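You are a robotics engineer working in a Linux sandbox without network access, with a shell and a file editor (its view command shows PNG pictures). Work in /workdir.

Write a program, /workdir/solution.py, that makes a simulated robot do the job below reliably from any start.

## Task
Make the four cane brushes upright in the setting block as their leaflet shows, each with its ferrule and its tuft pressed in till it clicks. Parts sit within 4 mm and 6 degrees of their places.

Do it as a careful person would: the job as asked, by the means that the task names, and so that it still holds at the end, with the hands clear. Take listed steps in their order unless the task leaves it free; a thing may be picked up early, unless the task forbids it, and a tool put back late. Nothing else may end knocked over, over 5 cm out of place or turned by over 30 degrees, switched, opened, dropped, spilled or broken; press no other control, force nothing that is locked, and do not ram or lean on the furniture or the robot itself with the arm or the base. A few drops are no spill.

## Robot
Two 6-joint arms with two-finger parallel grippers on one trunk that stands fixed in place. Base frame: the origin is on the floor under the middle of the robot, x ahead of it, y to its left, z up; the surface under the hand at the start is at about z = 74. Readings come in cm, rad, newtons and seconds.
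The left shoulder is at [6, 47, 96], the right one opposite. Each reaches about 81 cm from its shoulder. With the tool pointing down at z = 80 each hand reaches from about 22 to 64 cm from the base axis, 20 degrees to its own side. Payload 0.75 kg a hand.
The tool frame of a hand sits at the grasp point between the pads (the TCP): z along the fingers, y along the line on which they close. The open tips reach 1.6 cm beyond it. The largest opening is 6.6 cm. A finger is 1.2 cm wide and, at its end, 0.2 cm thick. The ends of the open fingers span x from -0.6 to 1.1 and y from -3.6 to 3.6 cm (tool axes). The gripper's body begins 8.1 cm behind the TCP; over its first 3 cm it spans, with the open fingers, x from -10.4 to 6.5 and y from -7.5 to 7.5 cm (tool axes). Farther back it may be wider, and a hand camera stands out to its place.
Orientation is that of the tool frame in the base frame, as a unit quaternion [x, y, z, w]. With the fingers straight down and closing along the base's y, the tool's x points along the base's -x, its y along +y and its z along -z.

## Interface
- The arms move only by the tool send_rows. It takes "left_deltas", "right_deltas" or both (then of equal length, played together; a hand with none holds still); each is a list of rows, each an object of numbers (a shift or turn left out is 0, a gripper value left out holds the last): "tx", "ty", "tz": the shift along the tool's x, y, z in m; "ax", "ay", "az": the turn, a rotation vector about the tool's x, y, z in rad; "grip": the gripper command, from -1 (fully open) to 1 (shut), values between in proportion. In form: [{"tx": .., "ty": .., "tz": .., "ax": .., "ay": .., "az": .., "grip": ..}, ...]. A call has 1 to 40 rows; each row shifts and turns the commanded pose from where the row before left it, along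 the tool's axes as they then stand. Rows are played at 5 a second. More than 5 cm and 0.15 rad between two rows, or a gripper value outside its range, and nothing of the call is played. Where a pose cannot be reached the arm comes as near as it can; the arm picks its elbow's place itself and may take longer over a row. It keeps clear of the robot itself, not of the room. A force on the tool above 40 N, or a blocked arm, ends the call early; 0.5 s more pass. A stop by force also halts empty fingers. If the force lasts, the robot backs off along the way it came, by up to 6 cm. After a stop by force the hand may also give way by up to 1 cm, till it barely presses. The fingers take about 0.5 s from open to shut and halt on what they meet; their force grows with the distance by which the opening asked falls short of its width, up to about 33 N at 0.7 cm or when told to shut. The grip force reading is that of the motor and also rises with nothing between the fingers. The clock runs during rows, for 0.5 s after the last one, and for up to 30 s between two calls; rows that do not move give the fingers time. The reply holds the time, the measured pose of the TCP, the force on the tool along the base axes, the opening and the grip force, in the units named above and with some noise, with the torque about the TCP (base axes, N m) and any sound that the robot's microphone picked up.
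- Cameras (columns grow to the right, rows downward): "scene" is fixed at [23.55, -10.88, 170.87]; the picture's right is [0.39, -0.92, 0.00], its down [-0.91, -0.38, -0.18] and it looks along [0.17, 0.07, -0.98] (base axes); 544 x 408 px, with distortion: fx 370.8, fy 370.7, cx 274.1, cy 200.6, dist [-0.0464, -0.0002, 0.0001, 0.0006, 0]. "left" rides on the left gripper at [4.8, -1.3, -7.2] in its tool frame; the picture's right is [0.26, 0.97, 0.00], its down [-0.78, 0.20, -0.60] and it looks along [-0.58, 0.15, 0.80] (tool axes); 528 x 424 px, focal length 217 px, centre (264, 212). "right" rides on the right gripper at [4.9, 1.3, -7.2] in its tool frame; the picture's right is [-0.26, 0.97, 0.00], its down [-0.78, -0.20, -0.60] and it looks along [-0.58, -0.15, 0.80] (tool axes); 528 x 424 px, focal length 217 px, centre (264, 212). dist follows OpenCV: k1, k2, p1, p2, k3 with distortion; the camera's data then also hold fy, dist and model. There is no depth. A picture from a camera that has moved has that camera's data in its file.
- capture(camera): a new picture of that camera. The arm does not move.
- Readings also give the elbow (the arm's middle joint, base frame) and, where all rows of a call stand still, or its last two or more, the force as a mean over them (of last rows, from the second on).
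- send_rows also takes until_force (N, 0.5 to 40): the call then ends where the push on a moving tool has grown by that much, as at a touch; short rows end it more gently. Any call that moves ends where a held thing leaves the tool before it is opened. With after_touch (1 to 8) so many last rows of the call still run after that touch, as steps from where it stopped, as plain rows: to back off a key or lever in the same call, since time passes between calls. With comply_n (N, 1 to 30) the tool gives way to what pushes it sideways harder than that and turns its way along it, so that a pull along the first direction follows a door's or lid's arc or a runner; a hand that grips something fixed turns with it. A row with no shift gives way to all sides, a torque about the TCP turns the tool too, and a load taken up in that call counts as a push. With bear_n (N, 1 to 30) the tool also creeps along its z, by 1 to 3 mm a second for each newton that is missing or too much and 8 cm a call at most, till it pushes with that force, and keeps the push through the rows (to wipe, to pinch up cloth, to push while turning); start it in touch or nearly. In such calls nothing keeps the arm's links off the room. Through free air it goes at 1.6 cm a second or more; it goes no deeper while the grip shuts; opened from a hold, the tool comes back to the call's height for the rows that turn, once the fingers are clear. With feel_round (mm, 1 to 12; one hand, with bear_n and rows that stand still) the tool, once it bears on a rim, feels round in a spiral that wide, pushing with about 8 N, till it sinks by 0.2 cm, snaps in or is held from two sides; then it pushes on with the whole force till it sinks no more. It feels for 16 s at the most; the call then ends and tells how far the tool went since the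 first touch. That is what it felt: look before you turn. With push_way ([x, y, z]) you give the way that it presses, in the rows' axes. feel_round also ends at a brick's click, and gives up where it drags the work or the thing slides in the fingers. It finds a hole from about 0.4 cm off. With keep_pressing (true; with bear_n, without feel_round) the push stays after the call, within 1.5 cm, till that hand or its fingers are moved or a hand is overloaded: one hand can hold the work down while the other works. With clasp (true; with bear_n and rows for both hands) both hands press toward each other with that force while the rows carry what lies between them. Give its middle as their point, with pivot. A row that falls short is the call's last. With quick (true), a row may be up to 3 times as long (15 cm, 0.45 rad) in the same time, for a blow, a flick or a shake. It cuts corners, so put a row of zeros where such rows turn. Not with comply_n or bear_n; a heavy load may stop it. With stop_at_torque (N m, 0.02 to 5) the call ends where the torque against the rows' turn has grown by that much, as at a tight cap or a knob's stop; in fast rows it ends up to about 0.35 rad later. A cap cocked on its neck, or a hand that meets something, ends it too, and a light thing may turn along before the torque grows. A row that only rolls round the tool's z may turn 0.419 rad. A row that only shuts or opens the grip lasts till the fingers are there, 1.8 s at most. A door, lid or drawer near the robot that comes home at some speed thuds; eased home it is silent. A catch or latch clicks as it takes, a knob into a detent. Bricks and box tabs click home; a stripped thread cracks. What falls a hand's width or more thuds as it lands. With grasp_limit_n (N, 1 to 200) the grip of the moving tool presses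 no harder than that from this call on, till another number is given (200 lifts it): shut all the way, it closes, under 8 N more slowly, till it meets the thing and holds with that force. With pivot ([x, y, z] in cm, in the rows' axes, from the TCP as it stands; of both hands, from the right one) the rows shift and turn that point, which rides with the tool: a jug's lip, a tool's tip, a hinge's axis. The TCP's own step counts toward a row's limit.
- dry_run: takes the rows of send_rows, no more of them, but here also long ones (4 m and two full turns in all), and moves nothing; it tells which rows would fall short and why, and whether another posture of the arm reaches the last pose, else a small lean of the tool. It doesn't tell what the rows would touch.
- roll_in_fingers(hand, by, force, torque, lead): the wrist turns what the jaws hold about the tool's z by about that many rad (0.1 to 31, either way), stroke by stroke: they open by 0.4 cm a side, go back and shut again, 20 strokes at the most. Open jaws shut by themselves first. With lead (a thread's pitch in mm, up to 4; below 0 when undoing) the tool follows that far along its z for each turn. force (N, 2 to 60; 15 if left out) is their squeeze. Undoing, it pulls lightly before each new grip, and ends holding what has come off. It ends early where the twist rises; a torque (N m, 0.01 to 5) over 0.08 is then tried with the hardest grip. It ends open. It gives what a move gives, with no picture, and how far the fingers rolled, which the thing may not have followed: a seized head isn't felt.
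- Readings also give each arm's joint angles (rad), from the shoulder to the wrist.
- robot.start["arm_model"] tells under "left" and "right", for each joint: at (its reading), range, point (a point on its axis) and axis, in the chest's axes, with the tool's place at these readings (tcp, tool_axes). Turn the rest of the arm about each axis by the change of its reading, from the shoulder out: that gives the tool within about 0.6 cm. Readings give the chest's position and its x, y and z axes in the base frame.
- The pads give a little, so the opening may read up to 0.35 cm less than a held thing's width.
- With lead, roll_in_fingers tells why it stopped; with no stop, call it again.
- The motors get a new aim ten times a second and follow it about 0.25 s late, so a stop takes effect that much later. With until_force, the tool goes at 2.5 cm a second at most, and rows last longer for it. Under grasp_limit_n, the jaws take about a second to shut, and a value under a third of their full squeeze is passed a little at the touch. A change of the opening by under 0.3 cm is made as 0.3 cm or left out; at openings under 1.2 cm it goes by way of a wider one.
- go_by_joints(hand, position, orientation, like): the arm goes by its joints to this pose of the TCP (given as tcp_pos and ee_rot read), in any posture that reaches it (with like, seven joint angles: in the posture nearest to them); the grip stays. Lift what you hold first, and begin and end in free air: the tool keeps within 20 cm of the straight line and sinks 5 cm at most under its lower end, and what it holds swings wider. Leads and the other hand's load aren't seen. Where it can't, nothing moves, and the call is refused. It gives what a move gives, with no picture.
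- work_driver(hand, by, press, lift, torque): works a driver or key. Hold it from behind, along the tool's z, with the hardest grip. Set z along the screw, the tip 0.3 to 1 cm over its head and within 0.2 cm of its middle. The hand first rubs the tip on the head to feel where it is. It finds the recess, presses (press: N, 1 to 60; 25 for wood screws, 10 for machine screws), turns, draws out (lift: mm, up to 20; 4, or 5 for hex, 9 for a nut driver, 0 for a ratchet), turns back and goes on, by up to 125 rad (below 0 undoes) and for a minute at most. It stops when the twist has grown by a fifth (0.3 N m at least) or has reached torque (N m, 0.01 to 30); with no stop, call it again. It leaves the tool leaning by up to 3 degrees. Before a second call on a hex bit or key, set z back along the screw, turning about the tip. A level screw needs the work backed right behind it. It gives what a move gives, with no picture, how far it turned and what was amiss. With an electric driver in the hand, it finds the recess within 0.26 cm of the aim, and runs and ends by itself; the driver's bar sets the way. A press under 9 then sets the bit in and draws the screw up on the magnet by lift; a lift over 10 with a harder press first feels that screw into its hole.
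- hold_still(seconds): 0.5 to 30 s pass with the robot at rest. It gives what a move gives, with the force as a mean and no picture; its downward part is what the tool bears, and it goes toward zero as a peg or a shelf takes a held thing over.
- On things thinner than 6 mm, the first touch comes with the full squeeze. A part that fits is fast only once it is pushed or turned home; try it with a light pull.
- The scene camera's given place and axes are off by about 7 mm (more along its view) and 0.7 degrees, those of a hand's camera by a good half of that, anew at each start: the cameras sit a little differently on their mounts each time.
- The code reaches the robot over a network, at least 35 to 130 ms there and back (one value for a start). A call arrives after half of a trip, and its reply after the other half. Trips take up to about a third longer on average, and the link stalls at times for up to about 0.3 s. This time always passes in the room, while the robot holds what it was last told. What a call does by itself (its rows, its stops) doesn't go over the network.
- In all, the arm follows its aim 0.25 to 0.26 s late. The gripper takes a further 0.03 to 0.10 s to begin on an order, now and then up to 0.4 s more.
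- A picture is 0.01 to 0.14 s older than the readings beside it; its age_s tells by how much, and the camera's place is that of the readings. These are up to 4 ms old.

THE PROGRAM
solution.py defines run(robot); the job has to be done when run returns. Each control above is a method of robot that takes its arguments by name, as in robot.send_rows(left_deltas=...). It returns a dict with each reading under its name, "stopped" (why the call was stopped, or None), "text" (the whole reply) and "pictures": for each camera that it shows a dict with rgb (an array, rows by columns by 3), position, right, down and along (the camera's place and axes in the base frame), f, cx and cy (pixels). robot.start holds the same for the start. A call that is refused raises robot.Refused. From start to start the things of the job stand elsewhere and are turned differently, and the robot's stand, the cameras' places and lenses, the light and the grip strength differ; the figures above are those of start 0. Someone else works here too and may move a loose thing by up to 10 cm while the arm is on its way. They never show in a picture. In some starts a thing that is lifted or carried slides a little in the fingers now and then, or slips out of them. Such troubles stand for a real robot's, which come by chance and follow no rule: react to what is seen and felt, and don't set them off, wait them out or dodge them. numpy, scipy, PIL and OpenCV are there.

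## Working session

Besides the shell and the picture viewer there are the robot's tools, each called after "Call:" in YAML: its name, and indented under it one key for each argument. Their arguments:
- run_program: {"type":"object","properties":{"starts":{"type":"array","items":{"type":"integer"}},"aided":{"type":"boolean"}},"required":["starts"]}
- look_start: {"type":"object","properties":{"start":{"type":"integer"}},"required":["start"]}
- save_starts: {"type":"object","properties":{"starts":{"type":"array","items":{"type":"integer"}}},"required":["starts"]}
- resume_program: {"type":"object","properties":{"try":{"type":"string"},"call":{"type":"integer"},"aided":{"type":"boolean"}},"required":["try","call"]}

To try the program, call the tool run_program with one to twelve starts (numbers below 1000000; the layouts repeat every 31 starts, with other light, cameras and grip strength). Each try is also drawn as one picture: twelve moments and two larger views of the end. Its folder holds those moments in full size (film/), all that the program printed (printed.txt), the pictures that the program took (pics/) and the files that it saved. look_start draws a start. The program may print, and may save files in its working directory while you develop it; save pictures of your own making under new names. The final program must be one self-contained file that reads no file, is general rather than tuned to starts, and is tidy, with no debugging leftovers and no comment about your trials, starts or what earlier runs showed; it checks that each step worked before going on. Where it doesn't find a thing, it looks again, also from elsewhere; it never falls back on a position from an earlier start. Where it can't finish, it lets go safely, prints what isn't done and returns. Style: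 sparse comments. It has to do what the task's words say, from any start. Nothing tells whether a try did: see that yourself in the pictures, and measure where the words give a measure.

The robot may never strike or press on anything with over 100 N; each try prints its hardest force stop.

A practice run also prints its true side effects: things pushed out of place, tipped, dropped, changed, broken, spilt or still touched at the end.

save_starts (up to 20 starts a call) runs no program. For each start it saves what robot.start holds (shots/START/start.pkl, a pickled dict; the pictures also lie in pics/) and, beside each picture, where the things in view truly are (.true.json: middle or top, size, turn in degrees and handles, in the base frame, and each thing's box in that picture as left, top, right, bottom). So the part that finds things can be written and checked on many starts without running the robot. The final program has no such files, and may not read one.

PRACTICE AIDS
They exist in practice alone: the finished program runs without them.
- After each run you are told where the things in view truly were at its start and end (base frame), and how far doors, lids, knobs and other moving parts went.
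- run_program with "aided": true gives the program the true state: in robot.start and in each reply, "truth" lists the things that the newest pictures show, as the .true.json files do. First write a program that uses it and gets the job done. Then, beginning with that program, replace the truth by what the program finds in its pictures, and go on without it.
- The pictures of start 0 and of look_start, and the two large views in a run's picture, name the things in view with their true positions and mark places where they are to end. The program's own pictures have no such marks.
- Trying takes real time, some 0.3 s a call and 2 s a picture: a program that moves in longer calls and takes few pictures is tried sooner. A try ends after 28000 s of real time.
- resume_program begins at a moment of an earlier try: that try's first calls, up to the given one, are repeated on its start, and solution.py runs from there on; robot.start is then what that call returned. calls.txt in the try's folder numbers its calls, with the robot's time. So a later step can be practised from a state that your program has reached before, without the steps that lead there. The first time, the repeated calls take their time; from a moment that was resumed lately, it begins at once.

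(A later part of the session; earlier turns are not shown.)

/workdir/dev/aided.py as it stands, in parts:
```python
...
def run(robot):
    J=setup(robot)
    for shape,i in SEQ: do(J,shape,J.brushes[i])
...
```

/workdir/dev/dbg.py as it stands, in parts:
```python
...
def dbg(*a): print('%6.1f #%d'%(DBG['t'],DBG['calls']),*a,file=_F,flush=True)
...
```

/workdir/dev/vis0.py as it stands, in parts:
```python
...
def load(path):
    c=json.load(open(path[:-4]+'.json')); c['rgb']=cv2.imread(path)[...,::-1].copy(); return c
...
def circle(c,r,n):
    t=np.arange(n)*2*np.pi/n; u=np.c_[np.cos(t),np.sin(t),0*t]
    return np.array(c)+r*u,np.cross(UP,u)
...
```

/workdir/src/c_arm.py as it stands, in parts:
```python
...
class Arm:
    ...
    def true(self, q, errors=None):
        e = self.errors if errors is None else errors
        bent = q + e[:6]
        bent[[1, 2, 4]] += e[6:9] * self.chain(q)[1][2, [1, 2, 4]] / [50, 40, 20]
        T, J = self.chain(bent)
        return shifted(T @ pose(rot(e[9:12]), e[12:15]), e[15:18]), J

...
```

```bash
cd /workdir; grep -n -B12 -A12 "feel_round" runs/020_start4/solution.py | cut -c1-200 | head -70; cat runs/020_start4/dbg.txt | tail -30 | cut -c1-260; python3 - <<'E'
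import pickle
L=pickle.load(open('/workdir/runs/006_start4/log.pkl','rb'))
print(type(L))
import re
s=repr(L)
for m in re.finditer('feel',s): print(s[max(0,m.start()-100):m.end()+200].replace('\n',' '));print()
E
```

```text
1161-    dbg('=====',shape.name,b.colour)
1162-    ps=[p for p in J.room.parts if p.shape is shape and not p.fixed and p.colour in ('',b.colour,COL[b.colour])]
1163-    if shape is not CANE: J.park(J.left)
1164-    J.fetch(min(ps,key=lambda p:p.middle[0]),b); J.insert(b)
1165-    if shape is CANE: J.park(J.right)
1166-def run(robot):
1167-    J=setup(robot)
1168-    for shape,i in SEQ: do(J,shape,J.brushes[i])
1169-SEQ=[(CANE,0),(FERRULE,0),(TUFT,0)]
1170-REPLAY=('019_start4',151)
1171-def feel(arm,force,wide,**k):
1172-    down=(arm.T[:3,:3].T@-UP).tolist()
1173:    r=arm.robot.send_rows(right_deltas=[{"grip":arm.grip}]*5,bear_n=force,feel_round=wide,push_way=down,**k)
1174-    arm.read(r); return r
1175-def insert(self, brush):
1176-    right, left, room = self.right, self.left, self.room
1177-    part = right.part
1178-    if part.shape is CANE: return _insert(self,brush)
1179-    shape, mouth = part.shape, brush.mouth(part.shape)
1180-    cost, grip = room.best_turn(right, upright(mouth - UP * shape.depth), inv(right.held), 2.8, room.obstacles(right))
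1181-    goal = upright(mouth) @ grip
1182-    self.travel(right, shifted(goal, right.descent(goal, 1)[0] * HOVER))
1183-    left.jaws(0)
1184-    self.travel(left, room.lookout(left, mouth + UP, bearing(goal[:3, 2]) - 90, (15, 18, 22, 26), (8, 16, 24, 32)))
1185-    self.close_in(right, right.held[:3, 3], goal, lambda: self.align(brush), 1, 0.3, 0.1)
 209.8 #146   held ferrule sup 0.54 n 26 [0.55 0.57 0.89 0.5 ] [ 0.4  0.2 -0.5  0.1 -0.3 -0.7] [59.33  0.13 87.31]/[ 3.4  1.8 86.2] <[60.8, 0.8, 88.0] -85 3>
 209.8 #146   cone 2.2 miss [-0.19 -0.06 -0.22] rot [-1.1  2.5 -0. ] [  6. -11. -14.  -5.   1.   0.] [ 0.15 -0.1   1.  ]
 212.0 #147   cone 1.2 miss [ 0.04 -0.16 -0.26] rot [-1.2  2.4 -0.1] [  7. -11. -11.  -6.  -2.   3.] 
 213.2 #150   block left sup 0.73 n 101 [-0.13 -0.11 -0.14] [ 0.09 -0.27 -0.11]
 213.2 #150   socket ['0.50', '0.64', '0.59'] [-0.19 -0.07  0.06] [59.11  0.4  85.03] [59.05  0.33 74.83]/[ 0.3  0.4 89.5] <[60.7, 1.1, 79.7] -167 0>
 213.2 #150   held ferrule sup 0.44 n 23 [0.41 0.64 0.91 0.36] [-0.1  0.1  0.1  1.  -0.7 -2. ] [59.2   0.34 85.95]/[ 2.4  0.3 87.6] <[60.8, 1.1, 86.7] -85 3>
 213.2 #150   held ferrule sup 0.43 n 22 [0.37 0.64 0.92 0.36] [-0.2  0.   0.2  0.4 -0.6 -0.8] [59.2   0.34 85.95]/[ 2.4  0.1 87.6] <[60.8, 1.1, 86.7] -85 3>
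 213.2 #150   cone 0.5 miss [ 0.01 -0.02  0.09] rot [-0.3  2.4 -0. ] [  8.  -6. -10. -10.  -3.   6.] 
 215.1 #151   cone 0 miss [ 0.06 -0.08 -0.23] rot [-0.4  2.4 -0. ] [  9.  -8. -12.  -8.   2.   5.] 
 256.1 #152 TEXT send_rows ['the right tool went since the first touch: [-0.11, 0.14, -0.04]']
 256.1 #152 felt [ 0.16  0.42 -0.22] [-0.9, 0.1, 11.0] [  4.29   3.78 -69.02  41.84  84.22 -38.92]
 256.1 #154 <[60.8, 1.6, 85.7] -83 2> <[60.8, 1.2, 79.7] -166 2>
 273.0 #155 TEXT send_rows ['the right tool went since the first touch: [-0.17, -0.04, -0.02]']
 273.0 #155 felt [ 0.    0.42 -0.23] [-4.1, -7.0, 9.3] [  0.84  12.42 -88.73  61.92  93.64 -60.82]
 273.0 #157 <[60.6, 1.5, 85.7] -83 2> <[60.7, 1.1, 79.7] -167 2>
 274.3 #158 rest [ 0.    0.4  -0.23] [-3.1, -6.1, 9.7]
 274.3 #158 Traceback (most recent call last):
  File "solution.py", line 1266, in run
    try: _run(tap)
         ~~~~^^^^^
  File "solution.py", line 1168, in run
    for shape,i in SEQ: do(J,shape,J.brushes[i])
                        ~~^^^^^^^^^^^^^^^^^^^^^^
  File "solution.py", line 1164, in do
    J.fetch(min(ps,key=lambda p:p.middle[0]),b); J.insert(b)
                                                 ~~~~~~~~^^^
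  File "solution.py", line 1193, in insert
    raise Trouble('end')
<run_path>.Trouble: end

<class 'list'>
```

```bash
cd /workdir; python3 - <<'E'
import json,glob
for s in (3,8):
    f=glob.glob(f'shots/{s}/pics/*scene*.true.json')[0]
    for t in json.load(open(f)) if isinstance(json.load(open(f)),list) else json.load(open(f))['things']:
        if not any(k in t['name'] for k in ('bound','ferrule')): print(s,{k:v for k,v in t.items() if k!='box'})
E
python3 - <<'E'
import cv2,glob,numpy as np
ims=[cv2.resize(cv2.imread(glob.glob(f'/workdir/shots/{s}/pics/*scene.png')[0]),None,fx=1.4,fy=1.4) for s in (3,8)]
cv2.imwrite('/workdir/v/m.png',np.hstack(ims))
E
```

```text
3 {'name': 'flax tuft', 'centre': [61.8, -34.2, 79.0], 'size': [2.8, 2.8, 8.5], 'yaw': -111.0, 'tilt': 0, 'foot_top_z': [74.8, 83.3]}
3 {'name': 'iris leaf tuft', 'centre': [52.1, -30.5, 79.0], 'size': [2.8, 2.8, 8.5], 'yaw': -111.0, 'tilt': 0, 'foot_top_z': [74.8, 83.3]}
3 {'name': 'pine needle tuft', 'centre': [66.6, -36.1, 79.0], 'size': [2.8, 2.8, 8.5], 'yaw': -111.0, 'tilt': 0, 'foot_top_z': [74.8, 83.3]}
3 {'name': 'coconut fibre tuft', 'centre': [56.9, -32.3, 79.0], 'size': [2.8, 2.8, 8.5], 'yaw': -111.0, 'tilt': 0, 'foot_top_z': [74.8, 83.3]}
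3 {'name': 'tuft holder', 'centre': [59.4, -33.3, 75.1], 'size': [4.4, 21.0, 2.2], 'yaw': -111.0, 'tilt': 0, 'foot_top_z': [74.0, 76.2]}
3 {'name': 'black thumb nut', 'centre': [45.2, -46.1, 74.8], 'size': [2.4, 2.4, 1.6], 'yaw': -90.0, 'tilt': 0, 'foot_top_z': [74.0, 75.6]}
3 {'name': 'black thumb nut', 'centre': [45.2, -51.5, 74.8], 'size': [2.4, 2.4, 1.6], 'yaw': -90.0, 'tilt': 0, 'foot_top_z': [74.0, 75.6]}
3 {'name': 'black thumb nut', 'centre': [50.8, -51.5, 74.8], 'size': [2.4, 2.4, 1.6], 'yaw': -90.0, 'tilt': 0, 'foot_top_z': [74.0, 75.6]}
8 {'name': 'flax tuft', 'centre': [65.2, -35.9, 79.0], 'size': [2.8, 2.8, 8.5], 'yaw': -111.0, 'tilt': 0, 'foot_top_z': [74.8, 83.3]}
8 {'name': 'iris leaf tuft', 'centre': [55.5, -32.1, 79.0], 'size': [2.8, 2.8, 8.5], 'yaw': -111.0, 'tilt': 0, 'foot_top_z': [74.8, 83.3]}
8 {'name': 'pine needle tuft', 'centre': [70.1, -37.7, 79.0], 'size': [2.8, 2.8, 8.5], 'yaw': -111.0, 'tilt': 0, 'foot_top_z': [74.8, 83.3]}
8 {'name': 'coconut fibre tuft', 'centre': [60.4, -34.0, 79.0], 'size': [2.8, 2.8, 8.5], 'yaw': -111.0, 'tilt': 0, 'foot_top_z': [74.8, 83.3]}
8 {'name': 'cane rest', 'centre': [47.8, 14.9, 74.6], 'size': [10.0, 19.0, 1.2], 'yaw': -113.0, 'tilt': 0, 'foot_top_z': [74.0, 75.2]}
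```

View /workdir/v/m.png

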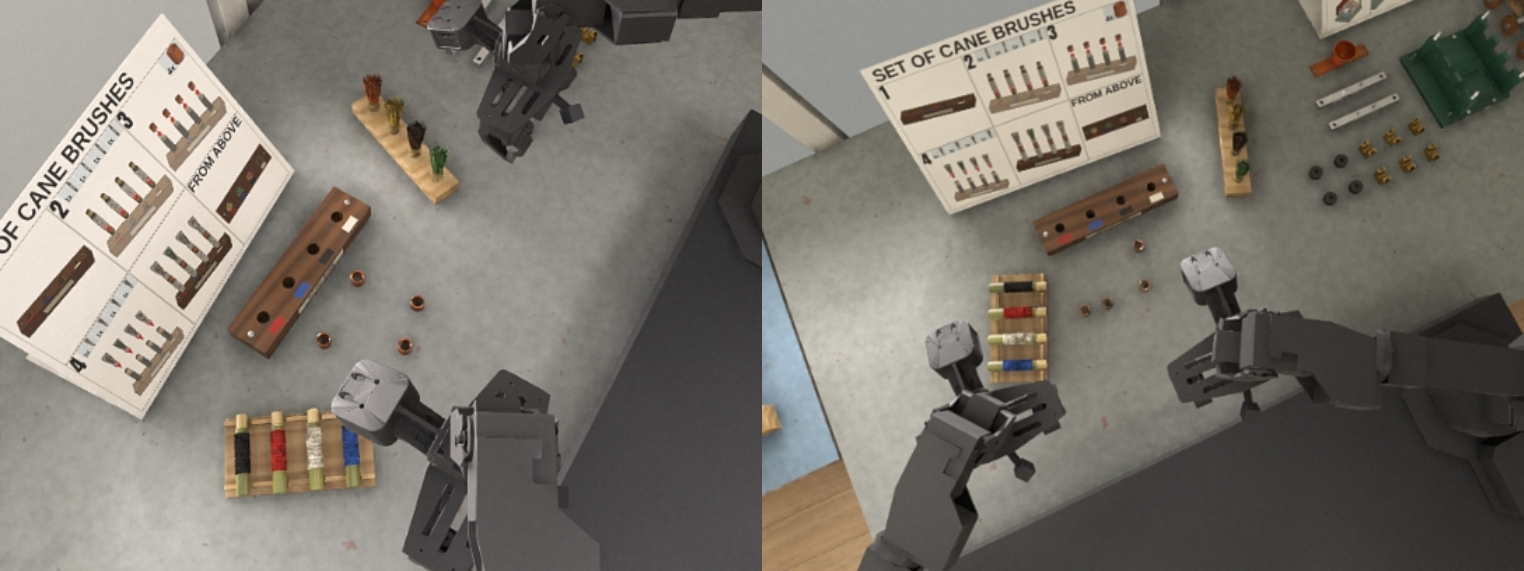

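```bash
cd /workdir; python3 - <<'E'
import pickle,numpy as np,cv2
def ray(p,uv):
    K=np.array([[p['f'],0,p['cx']],[0,p.get('fy',p['f']),p['cy']],[0,0,1]]); 
    n=cv2.undistortPoints(np.float32([[uv]]),K,np.array(p.get('dist',[0]*5),float))[0,0]
    return np.array(p['position']),np.array(p['right'])*n[0]+np.array(p['down'])*n[1]+np.array(p['along'])
P={s:pickle.load(open(f'shots/{s}/start.pkl','rb'))['pictures']['scene'] for s in (3,8)}
pts={3:dict(br=(294,172),bl=(143,418),tr=(165,13)),8:dict(br=(1161-762,138),bl=(951-762,215),tl=(861-762,69))}
for s in P:
    for k,uv in pts[s].items():
        o,d=ray(P[s],np.array(uv)/1.4)
        if k[0]=='b': print(s,k,(o+d*(74-o[2])/d[2]).round(1))
        else:
            for z in (90,95,100): print(s,k,(o+d*(z-o[2])/d[2]).round(1))
E
cat old/src_026/f_job.py | sed -n '/def close_in/,/raise Trouble/p;/def enter/,/def press/p;/def insert/,$p' | head -120
```

```text
3 br [ 71.2 -20.9  74. ]
3 bl [66.2 21.2 74. ]
3 tr [ 95.2 -25.6  90. ]
3 tr [ 90.9 -22.7  95. ]
3 tr [ 86.7 -19.8 100. ]
8 br [ 68.8 -22.9  74. ]
8 bl [71.9 18.8 74. ]
8 tl [95.3 20.2 90. ]
8 tl [91.4 19.  95. ]
8 tl [ 87.6  17.8 100. ]
    def close_in(self, arm, point, goal, aim, keenness, stop, tolerance):
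        """Brings a point of the tool down to stop above its place in goal, which aim looks for anew."""
        self.travel(arm, shifted(goal, arm.descent(goal, keenness)[0] * HOVER))
        goal = aim()
        for attempt in range(4):
            way, progress = arm.descent(goal, keenness)
            arm.straight(shifted(goal, way * HOVER), 0.4)
            arm.straight(shifted(goal, way * 3.2), 0.2)
            for height, look in ((2.2, True), (1.2, False), (0.5, True), (0, False)):
                arm.creep(point, carry(goal, point) + UP * stop + way * height, progress)
                if look:
                    goal = aim()
                miss = carry(arm.T, point) - carry(goal, point)
                dbg('  cone', height, 'miss', miss - way * height - UP * stop, 'rot', (rotvec(arm.T @ inv(goal)) * 57.3).round(1), ((arm.command - arm.q) * 1000).round(), way if height > 2 else '')
            if np.hypot(*miss[:2]) < tolerance * (1 + 0.3 * attempt) and norm(rotvec(inv(goal) @ arm.T)) < 0.06:
                return
            arm.straight(shifted(arm.T, UP * 2.5), 0.3)
        raise Trouble(f"the {arm.side} hand does not get to its place")
    def insert(self, brush):
        right, left, room = self.right, self.left, self.room
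        part = right.part
        shape, mouth = part.shape, brush.mouth(part.shape)
        cost, grip = room.best_turn(right, upright(mouth - UP * shape.depth), inv(right.held), 2.8, room.obstacles(right))
        goal = upright(mouth) @ grip
        dbg('place', cost, bearing(goal[:3, 2]), right.posture(goal))
        self.travel(right, shifted(goal, right.descent(goal, 1)[0] * HOVER))
        left.jaws(0)
        self.travel(left, room.lookout(left, mouth + UP, bearing(goal[:3, 2]) - 90, (15, 18, 22, 26), (30, 40, 50) if shape is CANE else (8, 16, 24, 32)))
        views = []
        self.close_in(right, right.held[:3, 3], goal, lambda: self.align(brush, views), 1, 0.4, 0.12)
        foot, mouth = right.held[:3, 3], brush.found
        start = right.chain(right.command)[0][2, 3] - right.T[2, 3]
        for k in range(14):
            right.glide(-UP * 0.3)
            at = carry(right.T, foot) - mouth
            lag = start - (right.chain(right.command)[0][2, 3] - right.T[2, 3])
            dbg('  sink', at, 'lag %.2f' % lag, right.reply['right_ft_force'])
            if lag > 0.7:
                break
        right.look(), left.look()
        dbg(near(shape.name, mouth), near('cane', mouth))
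        if at[2] > -0.3:
            raise Trouble("it does not go in")
        if shape is not CANE:
            base, q0, T0 = right.command.copy(), right.q.copy(), right.T
            for force in range(4, 37, 4):
                sunk = right.posture(shifted(T0, UP * (carry(right.T, foot) - carry(T0, foot))[2]), q0) - q0
                heard = right.play([base + sunk + force * right.bearing_down(foot)], 0.3, rest=2)
                dbg('  press', force, carry(right.T, foot) - mouth, right.reply['right_ft_force'], (rotvec(right.T @ inv(T0)) * 57.3).round(1))
                if "click" in heard:
                    break
            right.look(), left.look()
            dbg(near(shape.name, mouth), near('cane', mouth))
        right.play([right.q + right.lead(np.zeros(6), right.q)], 0.3, rest=1)
        self.let_go(right)
        part.fixed, brush.parts[shape] = True, part
        right.straight(shifted(right.T, -3 * heading(bearing(right.T[:3, 2])) + UP * 1.5), 0.3)
        right.look(), left.look()
        dbg('done', part, fmt(part.T), near(shape.name, mouth), near('cane', mouth))
```

```bash
cd /workdir; cat > dev/mv.py <<'E'
import pickle,sys,numpy as np
np.set_printoptions(precision=1,suppress=True,linewidth=200,formatter={'float':'{:5.1f}'.format})
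D=pickle.load(open(f'/workdir/runs/{sys.argv[1]}/dbg.pkl','rb'))
a,b=int(sys.argv[2]),int(sys.argv[3])
for m in D['moves']:
    if a<=m['n']<=b: print(m['n'],m['side'][0],'dc',(m['c']-m['c0'])*1000,'dq',(m['q']-m['q0'])*1000,'lag',(m['c']-m['q'])*1000)
E
python3 dev/mv.py 028_start4 80 135 | grep ' r '; ls -d runs/026*; grep -h -E "cone 0 |sink" runs/026_start*/dbg.txt | head -24 | cut -c1-150
```

```text
80 r dc [  4.3  21.3  -8.6  -9.0  -8.7  14.1] dq [  5.1  22.8 -13.2  -6.8  -5.4  12.1] lag [  6.2  -6.0 -27.7  -4.4   3.2   2.4]
83 r dc [  2.4  22.4  -6.3  -9.8 -12.4  14.6] dq [  1.9  24.4  -7.9  -8.0 -11.0  11.8] lag [  7.0  -7.8 -25.3  -7.5   2.8   6.7]
84 r dc [  3.0  18.7 -14.5  -4.8  -1.9   7.3] dq [  3.2  21.5 -22.0  -4.0  -0.8   5.0] lag [  6.8 -10.5 -17.8  -8.3   1.7   8.9]
87 r dc [  1.0  10.8   2.3  -8.1 -10.4  11.3] dq [  3.3  16.0  -4.0 -13.6  -5.0  16.8] lag [  4.7 -13.6 -13.9  -4.2  -2.7   4.2]
88 r dc [  0.3   4.1   1.2  -4.2  -4.2   5.1] dq [  0.3   0.6  -0.6  -3.3  -2.3   5.0] lag [  4.8 -10.1 -12.1  -5.1  -4.6   4.4]
89 r dc [  0.6   4.0   1.1  -4.2  -3.8   5.3] dq [  0.7   3.3   0.8  -3.1  -3.2   5.6] lag [  4.6  -9.4 -11.8  -6.2  -5.2   4.1]
90 r dc [  0.0   3.2   1.0  -3.5  -3.3   4.1] dq [  0.0   4.3  -0.0  -0.5  -1.4  -0.3] lag [  4.7 -10.4 -10.7  -9.2  -7.1   8.5]
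91 r dc [ -0.0   4.4   0.9  -4.1  -4.3   4.9] dq [  0.7   0.6  -0.0  -3.2  -0.8   1.5] lag [  4.0  -6.6  -9.7 -10.2 -10.6  11.9]
93 r dc [ -4.1 -71.2 -36.4  43.7  69.0 -63.2] dq [  0.5 -32.9 -31.8  33.0  63.1 -42.4] lag [ -0.5 -44.1 -14.8  -0.7  -3.7  -7.8]
94 r dc [-20.0 -86.3 101.3  11.0   5.7 -26.2] dq [-15.9 -90.4  92.8   9.5  -0.3 -25.8] lag [ -4.6 -40.0  -6.2   0.8   2.3  -8.3]
95 r dc [  0.0   0.0   0.0   0.0   0.0   0.0] dq [ -0.5  -1.0   1.7   1.7  -0.2  -0.6] lag [ -4.0 -39.0  -7.9  -0.9   2.5  -7.6]
97 r dc [  1.1  -0.6 -24.7   9.0   3.2  -5.6] dq [  0.3  -0.8 -10.3  10.8   6.2 -15.0] lag [ -2.9 -38.4 -22.3  -3.4   0.3   1.9]
98 r dc [ 12.1  68.1 -14.7 -19.4 -31.1  33.0] dq [  4.3  36.8 -12.2 -21.1 -33.3  32.8] lag [  4.9  -7.1 -24.9  -1.7   2.5   2.1]
99 r dc [  2.7  17.4   2.2 -11.3 -15.3  17.0] dq [  2.6  18.3  -2.7 -10.7 -11.3  14.2] lag [  5.0  -8.0 -20.0  -2.4  -1.4   5.0]
102 r dc [  3.3  25.0  -8.7 -10.6 -12.1  16.0] dq [  1.0  22.0  -3.5 -10.1 -14.9  12.8] lag [  7.5  -4.2 -25.8  -4.2   2.6   9.1]
103 r dc [  5.0  21.9 -17.0  -6.1  -1.4  10.0] dq [  6.5  23.8 -15.6  -4.4  -0.2  10.4] lag [  6.0  -6.1 -27.2  -6.0   1.3   8.8]
106 r dc [ -0.1  14.4 -15.5  -0.9   1.1   0.1] dq [  0.8  17.6 -19.5  -1.5   0.8   0.8] lag [  5.2  -8.4 -23.1  -6.4   2.8   8.7]
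107 r dc [ -0.1   4.6   1.3  -4.3  -4.8   5.2] dq [  0.2   4.3  -1.3   0.7   0.5   0.1] lag [  5.0  -8.1 -20.5 -11.3  -2.5  13.7]
108 r dc [ -0.1   6.7   1.2  -5.3  -6.5   6.6] dq [  0.2   4.6  -0.3  -5.0  -9.0   6.7] lag [  4.7  -6.1 -18.9 -11.6  -0.1  13.6]
109 r dc [ -0.1   4.3   1.0  -4.1  -4.3   4.8] dq [  0.2   0.7   0.1  -4.8  -2.0   1.6] lag [  4.5  -2.4 -18.0 -10.9  -2.4  16.9]
110 r dc [ -0.1  -0.3   0.9  -1.7  -0.2   1.3] dq [ -0.1   0.1   0.3  -1.2  -1.3   0.4] lag [  4.5  -2.8 -17.4 -11.4  -1.3  17.8]
112 r dc [ -4.8 -74.6 -29.1  45.3  59.5 -69.1] dq [ -0.0 -37.1 -23.1  35.5  56.4 -46.2] lag [ -0.0 -39.8 -23.6  -2.8   3.2  -4.2]
113 r dc [-22.5 -80.2  87.4  21.5  21.5 -31.7] dq [-17.3 -83.2  73.8  25.8  19.8 -34.7] lag [ -5.3 -36.8 -10.0  -7.1   4.8  -1.3]
114 r dc [  0.0   0.0   0.0   0.0   0.0   0.0] dq [ -0.1  -0.9   2.0  -0.0   0.0  -0.1] lag [ -5.2 -35.9 -12.0  -7.1   4.8  -1.2]
116 r dc [  3.8   8.2 -19.9  -4.6  -0.4   9.8] dq [ -0.1   0.3 -15.3  -2.5  11.0   2.3] lag [ -0.8 -27.3 -17.1 -10.5  -5.5   7.2]
117 r dc [ 10.9  57.4 -14.6 -13.1 -31.2  22.7] dq [  3.5  41.4 -13.8 -20.5 -31.1  25.4] lag [  6.6 -11.4 -18.0  -3.2  -5.6   4.5]
118 r dc [  5.4  19.6  -4.7 -10.4 -10.0  16.7] dq [  6.4  13.9   0.1  -7.6 -16.4  16.7] lag [  5.6  -5.7 -22.8  -6.0   0.8   4.6]
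121 r dc [  0.6  23.2  -1.0 -11.7 -18.5  16.8] dq [  1.7  23.2  -0.9 -13.0 -18.6  17.0] lag [  5.6  -6.2 -22.0  -5.9   2.4   6.1]
122 r dc [  1.9  18.1 -10.1  -6.1  -5.7   8.7] dq [  2.5  20.7  -9.0  -3.8  -4.1   7.4] lag [  5.1  -8.7 -23.1  -8.2   0.8   7.5]
125 r dc [  1.3  15.3 -20.2   0.2   5.0  -1.0] dq [  1.3  15.5 -19.4  -2.5   1.4   3.0] lag [  5.2  -8.3 -24.0  -6.5   4.8   4.1]
126 r dc [  0.9   5.5   1.4  -5.1  -5.2   6.8] dq [  0.0   6.4  -3.3   0.1   0.0  -0.7] lag [  6.1  -9.2 -19.2 -11.7  -0.4  11.6]
127 r dc [  0.9   6.7   1.2  -5.6  -6.0   7.6] dq [  3.1   6.4  -2.8 -16.8  -1.7  16.6] lag [  3.8  -8.9 -15.2  -0.5  -4.7   2.7]
128 r dc [  2.1   4.1   0.9  -4.9  -3.0   6.9] dq [  0.8   1.4   0.4  -5.3  -4.1   5.3] lag [  5.2  -6.2 -14.7  -0.1  -3.6   4.3]
129 r dc [  2.2   0.3   0.8  -3.0   0.4   4.2] dq [  0.0   0.1  -0.1  -0.8  -1.3   1.3] lag [  7.3  -6.0 -13.8  -2.3  -1.9   7.2]
131 r dc [ -7.5 -71.8 -32.4  35.4  60.4 -58.8] dq [  0.4 -36.0 -23.0  33.2  52.7 -47.8] lag [ -0.5 -40.8 -23.9  -0.6   6.5  -2.8]
132 r dc [-18.3 -98.0 119.1  20.5   7.0 -28.9] dq [-14.2 -101.4 105.4  20.8   5.6 -26.5] lag [ -4.6 -37.4 -10.2  -1.0   7.9  -5.2]
133 r dc [  0.0   0.0   0.0   0.0   0.0   0.0] dq [  0.1  -1.2   2.5  -0.5   0.3   0.1] lag [ -4.7 -36.2 -12.7  -0.4   7.6  -5.3]
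135 r dc [ -0.2  25.2 -23.8   3.1  -0.2  -3.5] dq [  0.2   0.5 -14.9   5.6   6.3  -4.4] lag [ -4.6 -11.1 -21.7  -4.5   2.7  -3.4]
runs/026_start1
runs/026_start4
runs/026_start7
  63.5 #41   cone 0 miss [-0.11 -0.11 -0.24] rot [-0.2  0.4 -0. ] [  8. -10.  -6.  -1.  -3.   6.] 
  94.7 #61   cone 0 miss [-0.04  0.06  0.07] rot [-0.1  0.2 -0.1] [ 9. -7. -3. -4. -8.  4.] 
 133.6 #86   cone 0 miss [ 0.01 -0.05  0.03] rot [-0.4  0.7  0. ] [ 8. -9. -4. -9. -3. 14.] 
 134.6 #87   sink [ 0.04 -0.03  0.09] lag -0.03 [0.4, -0.4, 2.8]
 135.6 #88   sink [ 0.06 -0.07 -0.32] lag -0.12 [-1.4, -3.0, 2.5]
 136.5 #89   sink [ 0.   -0.08 -0.49] lag 0.02 [1.8, -0.4, 3.3]
 137.5 #90   sink [-0.04 -0.09 -0.94] lag -0.12 [-2.2, -2.4, 2.2]
 138.5 #91   sink [ 0.03 -0.02 -1.11] lag 0.02 [2.2, 1.3, 3.6]
 139.5 #92   sink [ 0.02  0.02 -1.39] lag 0.05 [2.6, 0.3, 3.0]
 140.4 #93   sink [ 0.04 -0.01 -1.72] lag 0.03 [1.7, 0.9, 3.4]
 141.4 #94   sink [ 0.02 -0.09 -2.07] lag -0.00 [0.1, -0.9, 3.6]
 142.4 #95   sink [ 0.04 -0.07 -2.19] lag 0.19 [-5.5, -3.7, 5.4]
 143.4 #96   sink [ 0.15 -0.05 -2.2 ] lag 0.49 [-3.9, -2.8, 7.9]
 144.4 #97   sink [ 0.36 -0.01 -2.19] lag 0.81 [-0.3, -0.5, 9.2]
 175.7 #120   cone 0 miss [-0.18  0.07 -0.14] rot [-0.2  0.1 -0. ] [ 6. -7. -7.  1.  1.  1.] 
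 537.0 #317   sink [ 0.26  0.5  -0.7 ] [2.5, 0.9, 2.6]
 538.0 #318   sink [ 0.32  0.52 -0.74] [2.5, 1.4, 2.9]
 538.9 #319   sink [ 0.35  0.54 -0.9 ] [1.1, 0.8, 4.1]
 539.9 #320   sink [ 0.4   0.42 -1.23] [1.9, 0.9, 3.8]
  62.6 #41   cone 0 miss [-0.17 -0.06 -0.05] rot [-0.1  0.3  0. ] [  5. -10.  -4.   4.   2.   3.] 
  92.9 #61   cone 0 miss [-0.   -0.05  0.02] rot [-0.9  0.8 -0.2] [ 6. -8. -3. -3. -9. 10.] 
  61.7 #41   cone 0 miss [0.01 0.04 0.03] rot [-0.3 -0.  -0.1] [ 3. -8.  1. -1. -2.  1.] 
  93.5 #62   cone 0 miss [0.   0.05 0.02] rot [-0.9  1.8 -0.2] [ 5. -7. -7. -7.  2.  7.] 
 126.9 #86   cone 0 miss [ 0.01 -0.13 -0.06] rot [ 0.6 -0.7 -0.2] [  9.  -5. -14. -10.   7.   8.] 
```

```bash
cd /workdir; for s in 9 19 6 13 4; do echo "== $s"; awk '/===== tuft/{f=1} f' runs/028_start$s/dbg.txt | grep -vE "block |File|~~|\^\^|^    " | cut -c1-190 | (if [ $s = 13 ]; then grep -E "cone|plans|pick|place"| tail -22; else grep -v cone| head -12; fi); done
```

```text
== 9
 308.4 #217 ===== tuft white
 314.6 #219 plans [(5.9, 25), (6.7, 30), (inf, 35), (7.9, 40), (inf, 45), (7.4, 50), (5.9, 55), (5.3, 60), (4.9, 65), (inf, 70), (inf, 75), (inf, 80), (inf, 85), (inf, 90)]
 314.6 #219 pick 65 79.5649963222826 [-0.02  0.84  1.72 -1.73 -1.13  0.63]
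 336.2 #226   part coconut tuft sup 0.37 n 22 [0.38 1.  ] [ 0.  -0.5 -0.   0.1 -0.3 -1.1] [ 52.32 -29.32  74.59]/[-0.3 -0.  89.7] <[51.8, -29.6, 79.0] -94 0>
 340.3 #230   part coconut tuft sup 0.25 n 32 [0.55 1.  ] [ 0.5 -0.  -0.  -0.1 -0.7  1.2] [ 52.26 -29.46  74.94]/[-0.  -0.3 89.7] <[51.8, -29.6, 79.0] -94 0>
 343.3 #233   part coconut tuft sup 0.22 n 43 [0.4 1. ] [ 0.5 -0.3  0.  -0.  -0.6  1.3] [ 52.27 -29.45  74.94]/[-0.2 -0.3 89.7] <[51.8, -29.6, 79.0] -94 0>
 346.1 #235 gap 1.54 2.7185973199005566
 348.3 #237   held coconut tuft 0 [0.5  0.52 0.5 ] [0.54 0.87] [2.94 0.03 2.1 ] [ 51.87 -29.48  78.83]/[ 0.1 -0.4 89.6] <[51.5, -29.6, 83.1] -94 1>
 348.3 #237 place 0.949269282852132 -0.38009293392964993 [ 0.69  0.68  1.56  1.42 -0.61 -1.09]
 385.1 #250   held coconut tuft 0 [0.58 0.57 0.58] [0.51 0.87] [2.92 0.03 2.18] [ 60.67 -18.2   90.21]/[-0.3 -0.3 89.6] <[60.3, -18.7, 94.3] -173 1>
 385.1 #250   socket 0.00 0.00 [0. 0. 0.] ERR own [-0.23  0.15  0.16]
<run_path>.Trouble: the socket for the coconut tuft is not to be seen
== 19
 245.2 #159 ===== tuft red
 250.7 #161 plans [(inf, 40), (inf, 45), (8.0, 50), (5.9, 55), (4.9, 60), (4.7, 65), (inf, 70), (inf, 75), (inf, 80), (inf, 85), (inf, 90)]
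 250.7 #161 pick 65 56.15328289038246 [-0.02  0.77  1.91 -1.23 -0.94  0.48]
 264.1 #167   part flax tuft sup 0.43 n 28 [0.55 1.  ] [-0.1 -0.2 -0.  -0.7 -0.4  0.3] [ 53.66 -31.9   74.8 ]/[-0.1  0.1 89.9] <[55.2, -31.7, 79.0] -121 0>
 268.0 #171   part flax tuft sup 0.38 n 50 [0.62 1.  ] [ 0.3 -0.5  0.  -0.5 -0.  -0.6] [ 53.77 -31.74  74.66]/[-0.3 -0.2 89.7] <[55.2, -31.7, 79.0] -121 0>
 271.1 #174   part flax tuft sup 0.31 n 61 [0.49 1.  ] [ 1.   1.  -0.  -0.3  0.1  1.9] [ 53.79 -31.66  75.04]/[ 0.6 -0.6 89.2] <[55.2, -31.7, 79.0] -121 0>
 273.9 #176 gap 1.55 2.5793604139660955
 276.1 #178   held flax tuft 0 [0.57 0.59 0.58] [0.69 0.84] [3.02 0.03 1.87] [ 53.38 -31.84  79.18]/[ 0.3 -0.2 89.6] <[54.9, -31.6, 83.4] -120 0>
 276.1 #178 place 1.1789099589818413 16.24467743938556 [ 0.86  0.99  0.95 -1.33  0.53  1.57]
 296.1 #188   held flax tuft 0 [0.64 0.65 0.67] [0.56 0.87] [2.97 0.01 2.03] [59.41 -0.24 89.91]/[-0.1 -0.3 89.7] <[60.9, -0.2, 94.1] -160 0>
 296.1 #188   socket 0.00 0.00 [0. 0. 0.] ERR own [-0.17 -0.03  0.06]
<run_path>.Trouble: the socket for the flax tuft is not to be seen
== 6
 260.5 #175 ===== tuft white
 267.2 #177 plans [(7.5, 25), (7.6, 30), (inf, 35), (8.0, 40), (inf, 45), (8.0, 50), (6.3, 55), (5.6, 60), (5.5, 65), (inf, 70), (inf, 75), (inf, 80), (inf, 85), (inf, 90)]
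 267.2 #177 pick 65 71.53949689121606 [ 0.16  0.66  2.32 -1.17 -1.08  0.13]
 284.5 #183   part coconut tuft sup 0.44 n 27 [0.5 1. ] [ 0.2 -0.1 -0.   0.  -0.3 -0.4] [ 38.86 -25.4   74.69]/[-0.1 -0.1 89.9] <[39.9, -24.7, 79.0] -110 0>
 288.2 #187   part coconut tuft sup 0.28 n 37 [0.35 1.  ] [-0.4 -1.8  0.  -0.  -0.4  3.1] [ 38.88 -25.44  75.21]/[-1.   0.2 89. ] <[39.9, -24.7, 79.0] -110 0>
 291.0 #190   part coconut tuft sup 0.23 n 45 [0.37 1.  ] [-0.5 -1.1  0.   0.1  0.   1.9] [ 38.94 -25.28  75.03]/[-0.6  0.3 89.3] <[39.9, -24.7, 79.0] -110 0>
 294.0 #192 gap 1.55 2.54034600613275
 296.3 #194   held coconut tuft 0 [0.4  0.43 0.47] [0.47 0.82] [2.95 0.01 1.98] [ 38.74 -25.33  79.25]/[ 1.4 -0.5 88.5] <[39.9, -24.6, 83.4] -132 1>
 296.3 #194 place 1.899929586243353 -9.324739126932958 [ 0.74  0.73  1.48 -1.56  0.77  2.01]
 326.3 #203 TEXT send_rows ["right hand out of reach, approached as far as the arm can: row 21 (row 21: the arm can't take that pose from this posture; short by 0.8 cm and 0.052 rad)"]
 335.2 #205 TEXT send_rows ['right hand out of reach, approached as far as the arm can: row 36 (row 36: joint 4 at its end (1 is at the shoulder); short by 1.6 cm and 0.087 rad)']
 336.2 #206 TEXT send_rows ['right hand out of reach, approached as far as the arm can: row 2 (row 2: joint 4 at its end (1 is at the shoulder); short by 0.9 cm and 0.017 rad)']
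== 13
 367.0 #262 place 1.6350970596996612 -0.3914408799911676 [ 0.86  0.96  0.97 -1.23  0.8   1.55]
 394.9 #278   cone 2.2 miss [0.25 0.05 0.41] rot [0.9 0.4 0. ] [  6. -14.  -2. -19.  -4.  11.] [-0.03 -0.29  1.  ]
 397.9 #279   cone 1.2 miss [0.03 0.18 0.2 ] rot [1.  0.2 0. ] [  4. -15.   4. -19.  -4.  12.] 
 399.2 #282   cone 0.5 miss [-0.44  0.02  0.55] rot [ 1.1  0.1 -0. ] [  4.  -9.   2. -23.  -4.  15.] 
 402.1 #283   cone 0 miss [-0.31  0.01 -0.59] rot [0.5 0.5 0.1] [  5. -14.  -6. -21.  -1.  16.] 
 403.3 #284   cone 0 miss [-0.22  0.14 -0.37] rot [0.6 0.6 0. ] [  5. -17. -11. -18.   1.   6.] 
 409.6 #290   cone 2.2 miss [ 0.48 -0.08  0.01] rot [ 0.2  0.  -0.2] [  6. -11. -13. -11.   3.   6.] [-0.02 -0.28  1.  ]
 412.5 #291   cone 1.2 miss [0.16 0.29 0.35] rot [ 0.6 -0.5 -0. ] [  5. -11.  -6.  -7.   7.   1.] 
 413.9 #294   cone 0.5 miss [-0.29  0.18  0.07] rot [ 0.5 -0.1 -0.3] [  5. -11.  -7. -13.   2.   5.] 
 416.4 #295   cone 0 miss [-0.31  0.06 -0.29] rot [ 0.1  0.2 -0.2] [  5. -10. -15. -13.   4.   7.] 
 417.4 #296   cone 0 miss [-0.16  0.24 -0.09] rot [ 0.4 -0.  -0.3] [  5. -12. -15.  -7.   7.  -3.] 
 423.4 #302   cone 2.2 miss [0.49 0.11 0.49] rot [ 0.8 -0.3  0.2] [  5.  -9.  -4. -16.  -1.  10.] [-0.03 -0.28  1.  ]
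 426.5 #303   cone 1.2 miss [0.24 0.26 0.07] rot [ 0.9 -0.4  0.3] [  6. -12.   2. -18.   2.  12.] 
 427.6 #306   cone 0.5 miss [-0.27  0.06  0.23] rot [ 0.9 -0.3  0.1] [  8.  -8.  -4. -17.   3.   9.] 
 430.3 #307   cone 0 miss [-0.34 -0.05 -0.57] rot [0.2 0.1 0.2] [  7. -10. -13. -18.   3.  13.] 
 431.5 #308   cone 0 miss [-0.16  0.26 -0.07] rot [0.5 0.  0.3] [  6. -12. -13. -14.   5.   5.] 
 437.3 #314   cone 2.2 miss [-0.08 -0.05  0.14] rot [ 0.3  0.3 -0.4] [  4. -17.  -6. -18.  -3.  11.] [-0.03 -0.28  1.  ]
 440.1 #315   cone 1.2 miss [ 0.07 -0.12 -0.04] rot [ 0.1  0.3 -0.5] [  6. -18.  -4. -20.  -3.  16.] 
 441.2 #318   cone 0.5 miss [ 0.44 -0.09 -0.23] rot [ 0.3  0.5 -0.4] [  5. -14. -10. -22.  -1.  14.] 
 443.8 #319   cone 0 miss [0.24 0.18 0.23] rot [ 0.5  0.2 -0.3] [  6. -14.  -4. -20.   2.  13.] 
 444.8 #320   cone 0 miss [ 0.21  0.17 -0.01] rot [ 0.4  0.2 -0.4] [  7. -14.  -5. -21.   2.  15.] 
<run_path>.Trouble: the right hand does not get to its place
== 4
 413.3 #304 ===== tuft black
 419.0 #306 plans [(11.2, 25), (8.0, 30), (7.2, 35), (6.7, 40), (6.4, 45), (6.2, 50), (5.9, 55), (5.5, 60), (5.2, 65), (inf, 70), (inf, 75), (inf, 80), (inf, 85), (inf, 90)]
 419.0 #306 pick 65 71.16819427016044 [ 0.03  0.88  1.62 -1.6  -1.01  0.74]
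 434.3 #312   part pine tuft sup 0.39 n 23 [0.48 1.  ] [-0.2 -0.4 -0.  -0.3 -1.2  0.9] [ 54.47 -29.08  74.89]/[-0.2  0.1 89.7] <[56.4, -28.0, 79.0] -107 0>
 438.3 #316   part pine tuft sup 0.41 n 51 [0.38 1.  ] [-0.2 -0.5 -0.  -0.2 -1.2  0.3] [ 54.49 -29.05  74.8 ]/[-0.3  0.1 89.7] <[56.4, -28.0, 79.0] -107 0>
 441.1 #319   part pine tuft sup 0.33 n 62 [0.19 1.  ] [-0.2 -0.5 -0.  -0.2 -1.2  0.3] [ 54.49 -29.05  74.8 ]/[-0.3  0.1 89.7] <[56.4, -28.0, 79.0] -107 0>
<run_path>.Trouble: the pine tuft is not where it was
```

```bash
cd /workdir; cat dev/show.py; python3 dev/show.py 028_start9 249 250 -s 1 2>&1 | tail -3
```

```text
import sys,pickle,cv2,numpy as np,argparse
a=argparse.ArgumentParser(); a.add_argument('run'); a.add_argument('ids',nargs='*',type=int); a.add_argument('-s',type=float,default=1); a.add_argument('-c',type=int,default=3); a.add_argument('-k',default=None); a.add_argument('-n',action='store_true'); a.add_argument('-g',type=float,default=0.8)
a=a.parse_args(); d='/workdir/runs/'+a.run; D=pickle.load(open(d+'/dbg.pkl','rb')); ims=[]
print(list(D['views'])) if not a.ids else None
for i in a.ids or list(D['views'])[:12]:
    im=cv2.imread(d+'/v%04d.png'%i); im=(255*(im/255.)**a.g).astype(np.uint8); s=a.s
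    im=cv2.resize(im,None,fx=s,fy=s,interpolation=cv2.INTER_CUBIC if s>1 else cv2.INTER_AREA)
    for f in {f.get('k',j):f for j,f in enumerate(D['fits']) if f['id']==i}.values():
        if f['id']==i and not a.n:
            for u,w in zip(f['uv'],f['w']):
                if np.abs(u).max()<2000: cv2.circle(im,tuple(((u+.5)*s-.5).round().astype(int)),1 if s>1.2 else 0,(0,255,0) if w>.4 else (0,0,255),-1)
    if D['views'].get(i,{}).get('side','scene')!='scene': im=im[::-1,::-1].copy()
    if a.k: k=[int(int(x)*s) for x in a.k.split(',')]; im=im[k[1]:k[3],k[0]:k[2]].copy()
    cv2.putText(im,str(i),(3,14),0,0.5,(0,255,255),1); ims.append(im)
h=max(i.shape[0] for i in ims); w=max(i.shape[1] for i in ims); c=min(a.c,len(ims)); M=np.zeros((-(-len(ims)//c)*h,c*w,3),np.uint8)
for k,im in enumerate(ims): M[k//c*h:k//c*h+im.shape[0],k%c*w:k%c*w+im.shape[1]]=im
cv2.imwrite('/workdir/v/m.png',M)
    im=cv2.imread(d+'/v%04d.png'%i); im=(255*(im/255.)**a.g).astype(np.uint8); s=a.s
                                              ~~^~~~~
TypeError: unsupported operand type(s) for /: 'NoneType' and 'float'
```

```bash
cd /workdir; cp runs/028_start19/v0188.png runs/028_start9/v9188.png; cp runs/028_start10/v0201.png runs/028_start9/v9201.png;  cp runs/028_start4/v0319.png runs/028_start9/v9319.png; cp runs/028_start13/v0281.png runs/028_start9/v9281.png 2>/dev/null; ls runs/028_start13/v028*; python3 - <<'E'
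import cv2,numpy as np,pickle
def im(run,i):
    d='/workdir/runs/'+run; D=pickle.load(open(d+'/dbg.pkl','rb')); m=cv2.imread(d+'/v%04d.png'%i); m=(255*(m/255.)**.8).astype(np.uint8)
    for f in {f.get('k',j):f for j,f in enumerate(D['fits']) if f['id']==i}.values():
        for u,w in zip(f['uv'],f['w']):
            if np.abs(u).max()<2000: cv2.circle(m,tuple(u.round().astype(int)),0,(0,255,0) if w>.4 else (0,0,255),-1)
    m=m[::-1,::-1].copy(); cv2.putText(m,run[4:]+' %d'%i,(3,14),0,0.5,(0,255,255),1); return m
L=[im('028_start9',250),im('028_start19',188),im('028_start10',201),im('028_start4',319),im('028_start13',281),im('028_start13',282)]
cv2.imwrite('/workdir/v/m.png',np.vstack([np.hstack(L[:3]),np.hstack(L[3:])]))
E
```

```text
runs/028_start13/v0281.png
runs/028_start13/v0282.png
runs/028_start13/v0289.png
```

View /workdir/v/m.png

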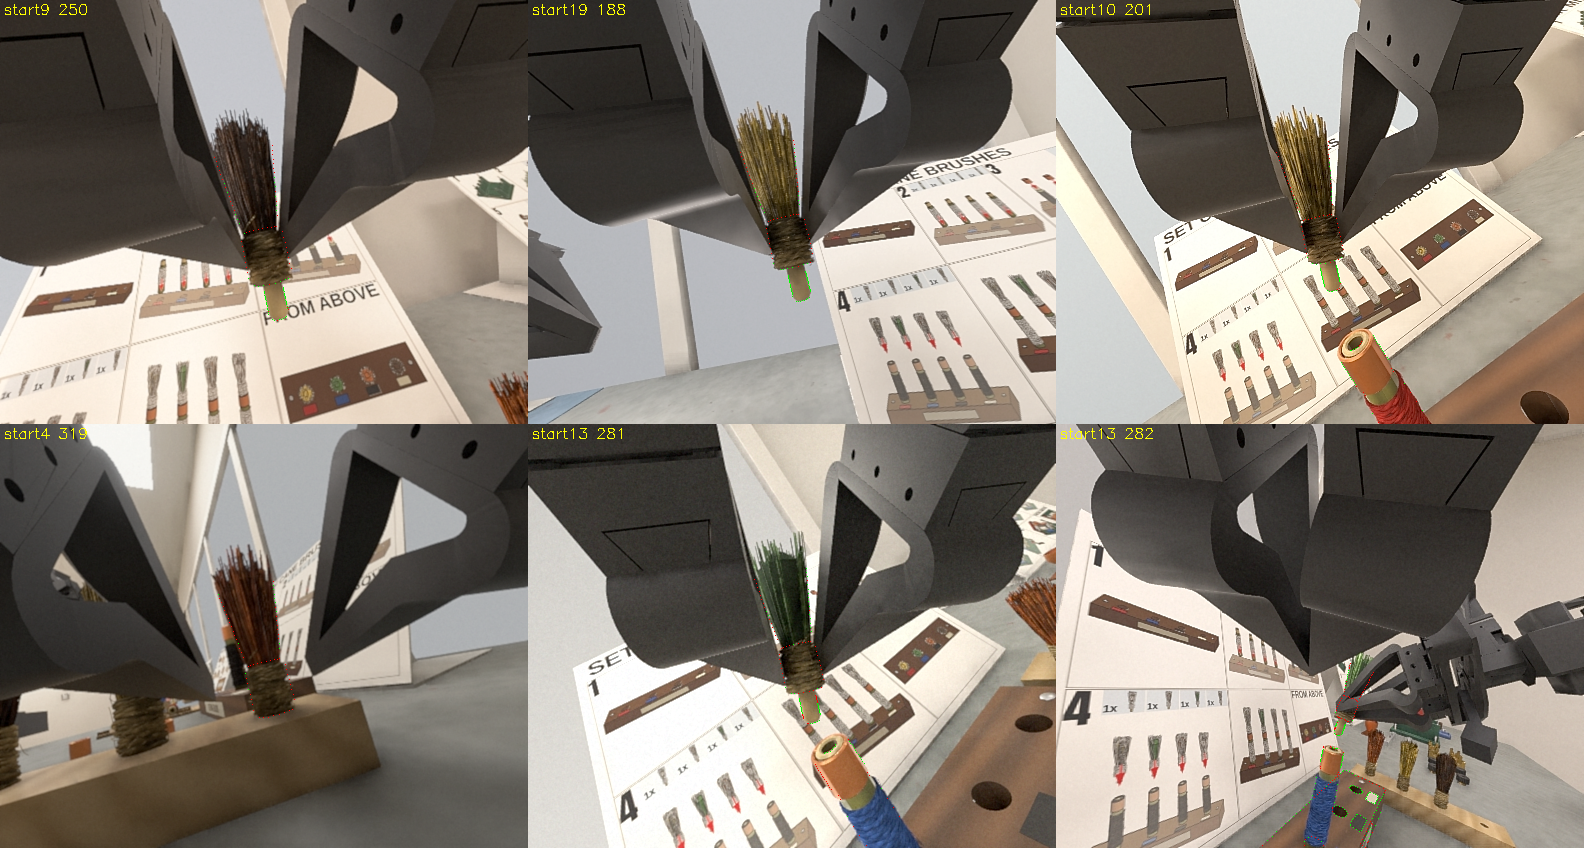

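```bash
cd /workdir; python3 - <<'E'
import pickle,numpy as np
np.set_printoptions(precision=2,suppress=True,linewidth=200)
D=pickle.load(open('runs/028_start6/dbg.pkl','rb'))
print(np.array(D['start']['arm_model']['right']['range']).T)
for m in D['moves']:
    if 194<=m['n']<=207 and m['side']=='right':
        print(m['n'],'q0',m['q0'],'c',m['cs'][-1] if len(m['cs']) else '','q',m['q'],len(m['cs']),m['T'][:3,3])
E
cat dev/lib.py; cat dev/paint.py | head -40
```

```text
[[-3.05 -1.82  0.    0.03 -3.05 -1.83 -3.05]
 [ 3.05  1.22  0.    3.11  3.05  2.2   3.05]]
195 q0 [ 0.17  0.48  2.38 -1.18 -1.03  0.27] c [ 0.15 -0.02  2.38 -1.53 -0.94  0.83] q [ 0.16 -0.    2.39 -1.52 -0.92  0.84] 3 [ 37.75 -26.47  95.72]
196 q0 [ 0.16 -0.    2.39 -1.52 -0.92  0.84] c [ 0.74  0.5   1.51 -1.41  0.78  1.78] q [ 0.73  0.52  1.51 -1.38  0.78  1.75] 21 [ 58.3  -19.3   97.16]
197 q0 [ 0.73  0.52  1.51 -1.38  0.78  1.75] c [ 0.72  0.58  1.54 -1.5   0.75  1.91] q [ 0.72  0.6   1.53 -1.48  0.76  1.89] 1 [ 58.75 -19.22  92.84]
198 q0 [ 0.72  0.6   1.53 -1.48  0.76  1.89] c  q [ 0.72  0.6   1.53 -1.48  0.76  1.89] 0 [ 58.76 -19.23  92.83]
202 q0 [ 0.72  0.6   1.53 -1.48  0.76  1.89] c [ 0.82 -0.05  1.8  -1.16  0.93  1.45] q [ 0.81 -0.01  1.78 -1.14  0.95  1.45] 5 [ 47.13 -25.46 111.42]
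204 q0 [ 0.81 -0.01  1.78 -1.14  0.95  1.45] c [ 0.81 -0.11  1.85  1.97 -0.97 -1.08] q [ 0.81 -0.05  1.81 -0.58  0.13  1.15] 14 [ 43.36 -10.59 114.45]
206 q0 [ 0.81 -0.05  1.81 -0.58  0.13  1.15] c [ 0.71  0.54  1.59  1.6  -0.79 -0.57] q [ 0.85  0.12  1.77  3.07  0.13 -2.44] 5 [ 43.51  -4.28 112.22]
207 q0 [ 0.85  0.12  1.77  3.07  0.13 -2.44] c  q [ 0.85  0.12  1.77  3.07  0.13 -2.44] 0 [ 43.51  -4.28 112.24]
import pickle,numpy as np,glob,json,time
exec(''.join(open(f).read() for f in sorted(glob.glob('/workdir/src/*.py'))))
np.set_printoptions(precision=2,suppress=True,linewidth=220)
def dbg(*a): print(*a)
class Rb:
    def __init__(s,n=1): s.start=pickle.load(open('/workdir/shots/%d/start.pkl'%n,'rb'))
_D={}
def log(run):
    if run not in _D: _D[run]=pickle.load(open('/workdir/runs/%s/dbg.pkl'%run,'rb'))
    return _D[run]
def logged(run,i):
    v=log(run)['views'][i]; V=View(dict(v['pic'],rgb=cv2.imread('/workdir/runs/%s/v%04d.png'%(run,i))[...,::-1]),v['T'].copy(),v['grey']); V.id=i; V.info=v
    V.tool=v['T']@inv(v['mount']); V.hide_fingers(V.tool,v['gap']); return V
def fmt(T): return '%s/%s'%(T[:3,3],np.degrees(np.arcsin(T[:2,2])).round(1))
def draw(V,items,s=3,c=None,w=70,h=90):
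    im=np.clip(255*(V.image[...,::-1]/255)**.8,0,255).astype(np.uint8); im=cv2.resize(im,None,fx=s,fy=s,interpolation=cv2.INTER_CUBIC)
    for uv,ws in items:
        for u,k in zip(uv,ws):
            if np.abs(u).max()<2000: cv2.circle(im,tuple(((u+.5)*s-.5).round().astype(int)),1,(0,255,0) if k>.4 else (0,0,255),-1)
    if c is not None:
        u=(V.project(c)*s).astype(int); im=np.pad(im,((h*s,h*s),(w*s,w*s),(0,0)))[u[1]:u[1]+2*h*s,u[0]:u[0]+2*w*s]
    im=im[::-1,::-1].copy(); cv2.putText(im,str(V.id),(3,14),0,0.5,(0,255,255),1); return im
def montage(ims,c):
    while len(ims)%c: ims.append(ims[0]*0)
    cv2.imwrite('/workdir/v/m.png',np.vstack([np.hstack(ims[i:i+c]) for i in range(0,len(ims),c)]))
import sys
exec(open('dev/lib.py').read())
def truth_pose(t,length):
    c=np.array(t['centre'],float); a=heading(t['yaw']+90) if t['tilt']>45 else UP
    return upright(c-a*length/2,a)
def views(run):
    D=pickle.load(open(run+'/dbg.pkl','rb'))
    for i,v in D['views'].items():
        if 'W' in v:
            V=View(dict(v['pic'],rgb=cv2.imread(run+'/v%04d.png'%i)[...,::-1]),v['T'],v['grey']); V.hide_fingers(v['T']@inv(v['mount']),v['gap']); V.id=i; V.info=v
            yield V
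def things(V,truth=None):
    for t in truth or V.info['truth']:
        n=t['name']
        if 'bound' in n: yield CANE,n.split('-')[0],V.info['W']@truth_pose(t,10.2)
        elif 'ferrule' in n: yield FERRULE,'',V.info['W']@truth_pose(t,1.8)
        elif 'tuft' in n and 'holder' not in n: yield TUFT,n.split()[0],V.info['W']@truth_pose(t,8.5)
if __name__=='__main__':
    S={}
    for run in sys.argv[1:]:
        for V in views(run):
            for shape,col,T in things(V):
                e=carry(inv(T),V.eye)
                if norm(e)>42 or abs(unit(e)[2])>.9: continue
                for s0,r0,s1,r1,paint,n in shape.model(col).bands:
                    if s1-s0<.5 or (shape is TUFT and s0<1): continue
                    P=np.array([UP*s+heading(bearing(e)+a)*(r0+r1)/2 for s in np.linspace(s0+.2,s1-.2,6) for a in (-30,-15,0,15,30)])
                    uv=V.project(carry(T,P))
                    if V.shows(uv).all(): S.setdefault(paint,[]).append(sample(V.tones,uv))
    for k,v in S.items():
        a=np.vstack(v); m=np.median(a,0); lo,hi=np.percentile(a,[10,90],0)
        print('%-8s'%k,len(v),m,'sd',(hi-lo)/2.56,'q10',lo,'q90',hi)
```

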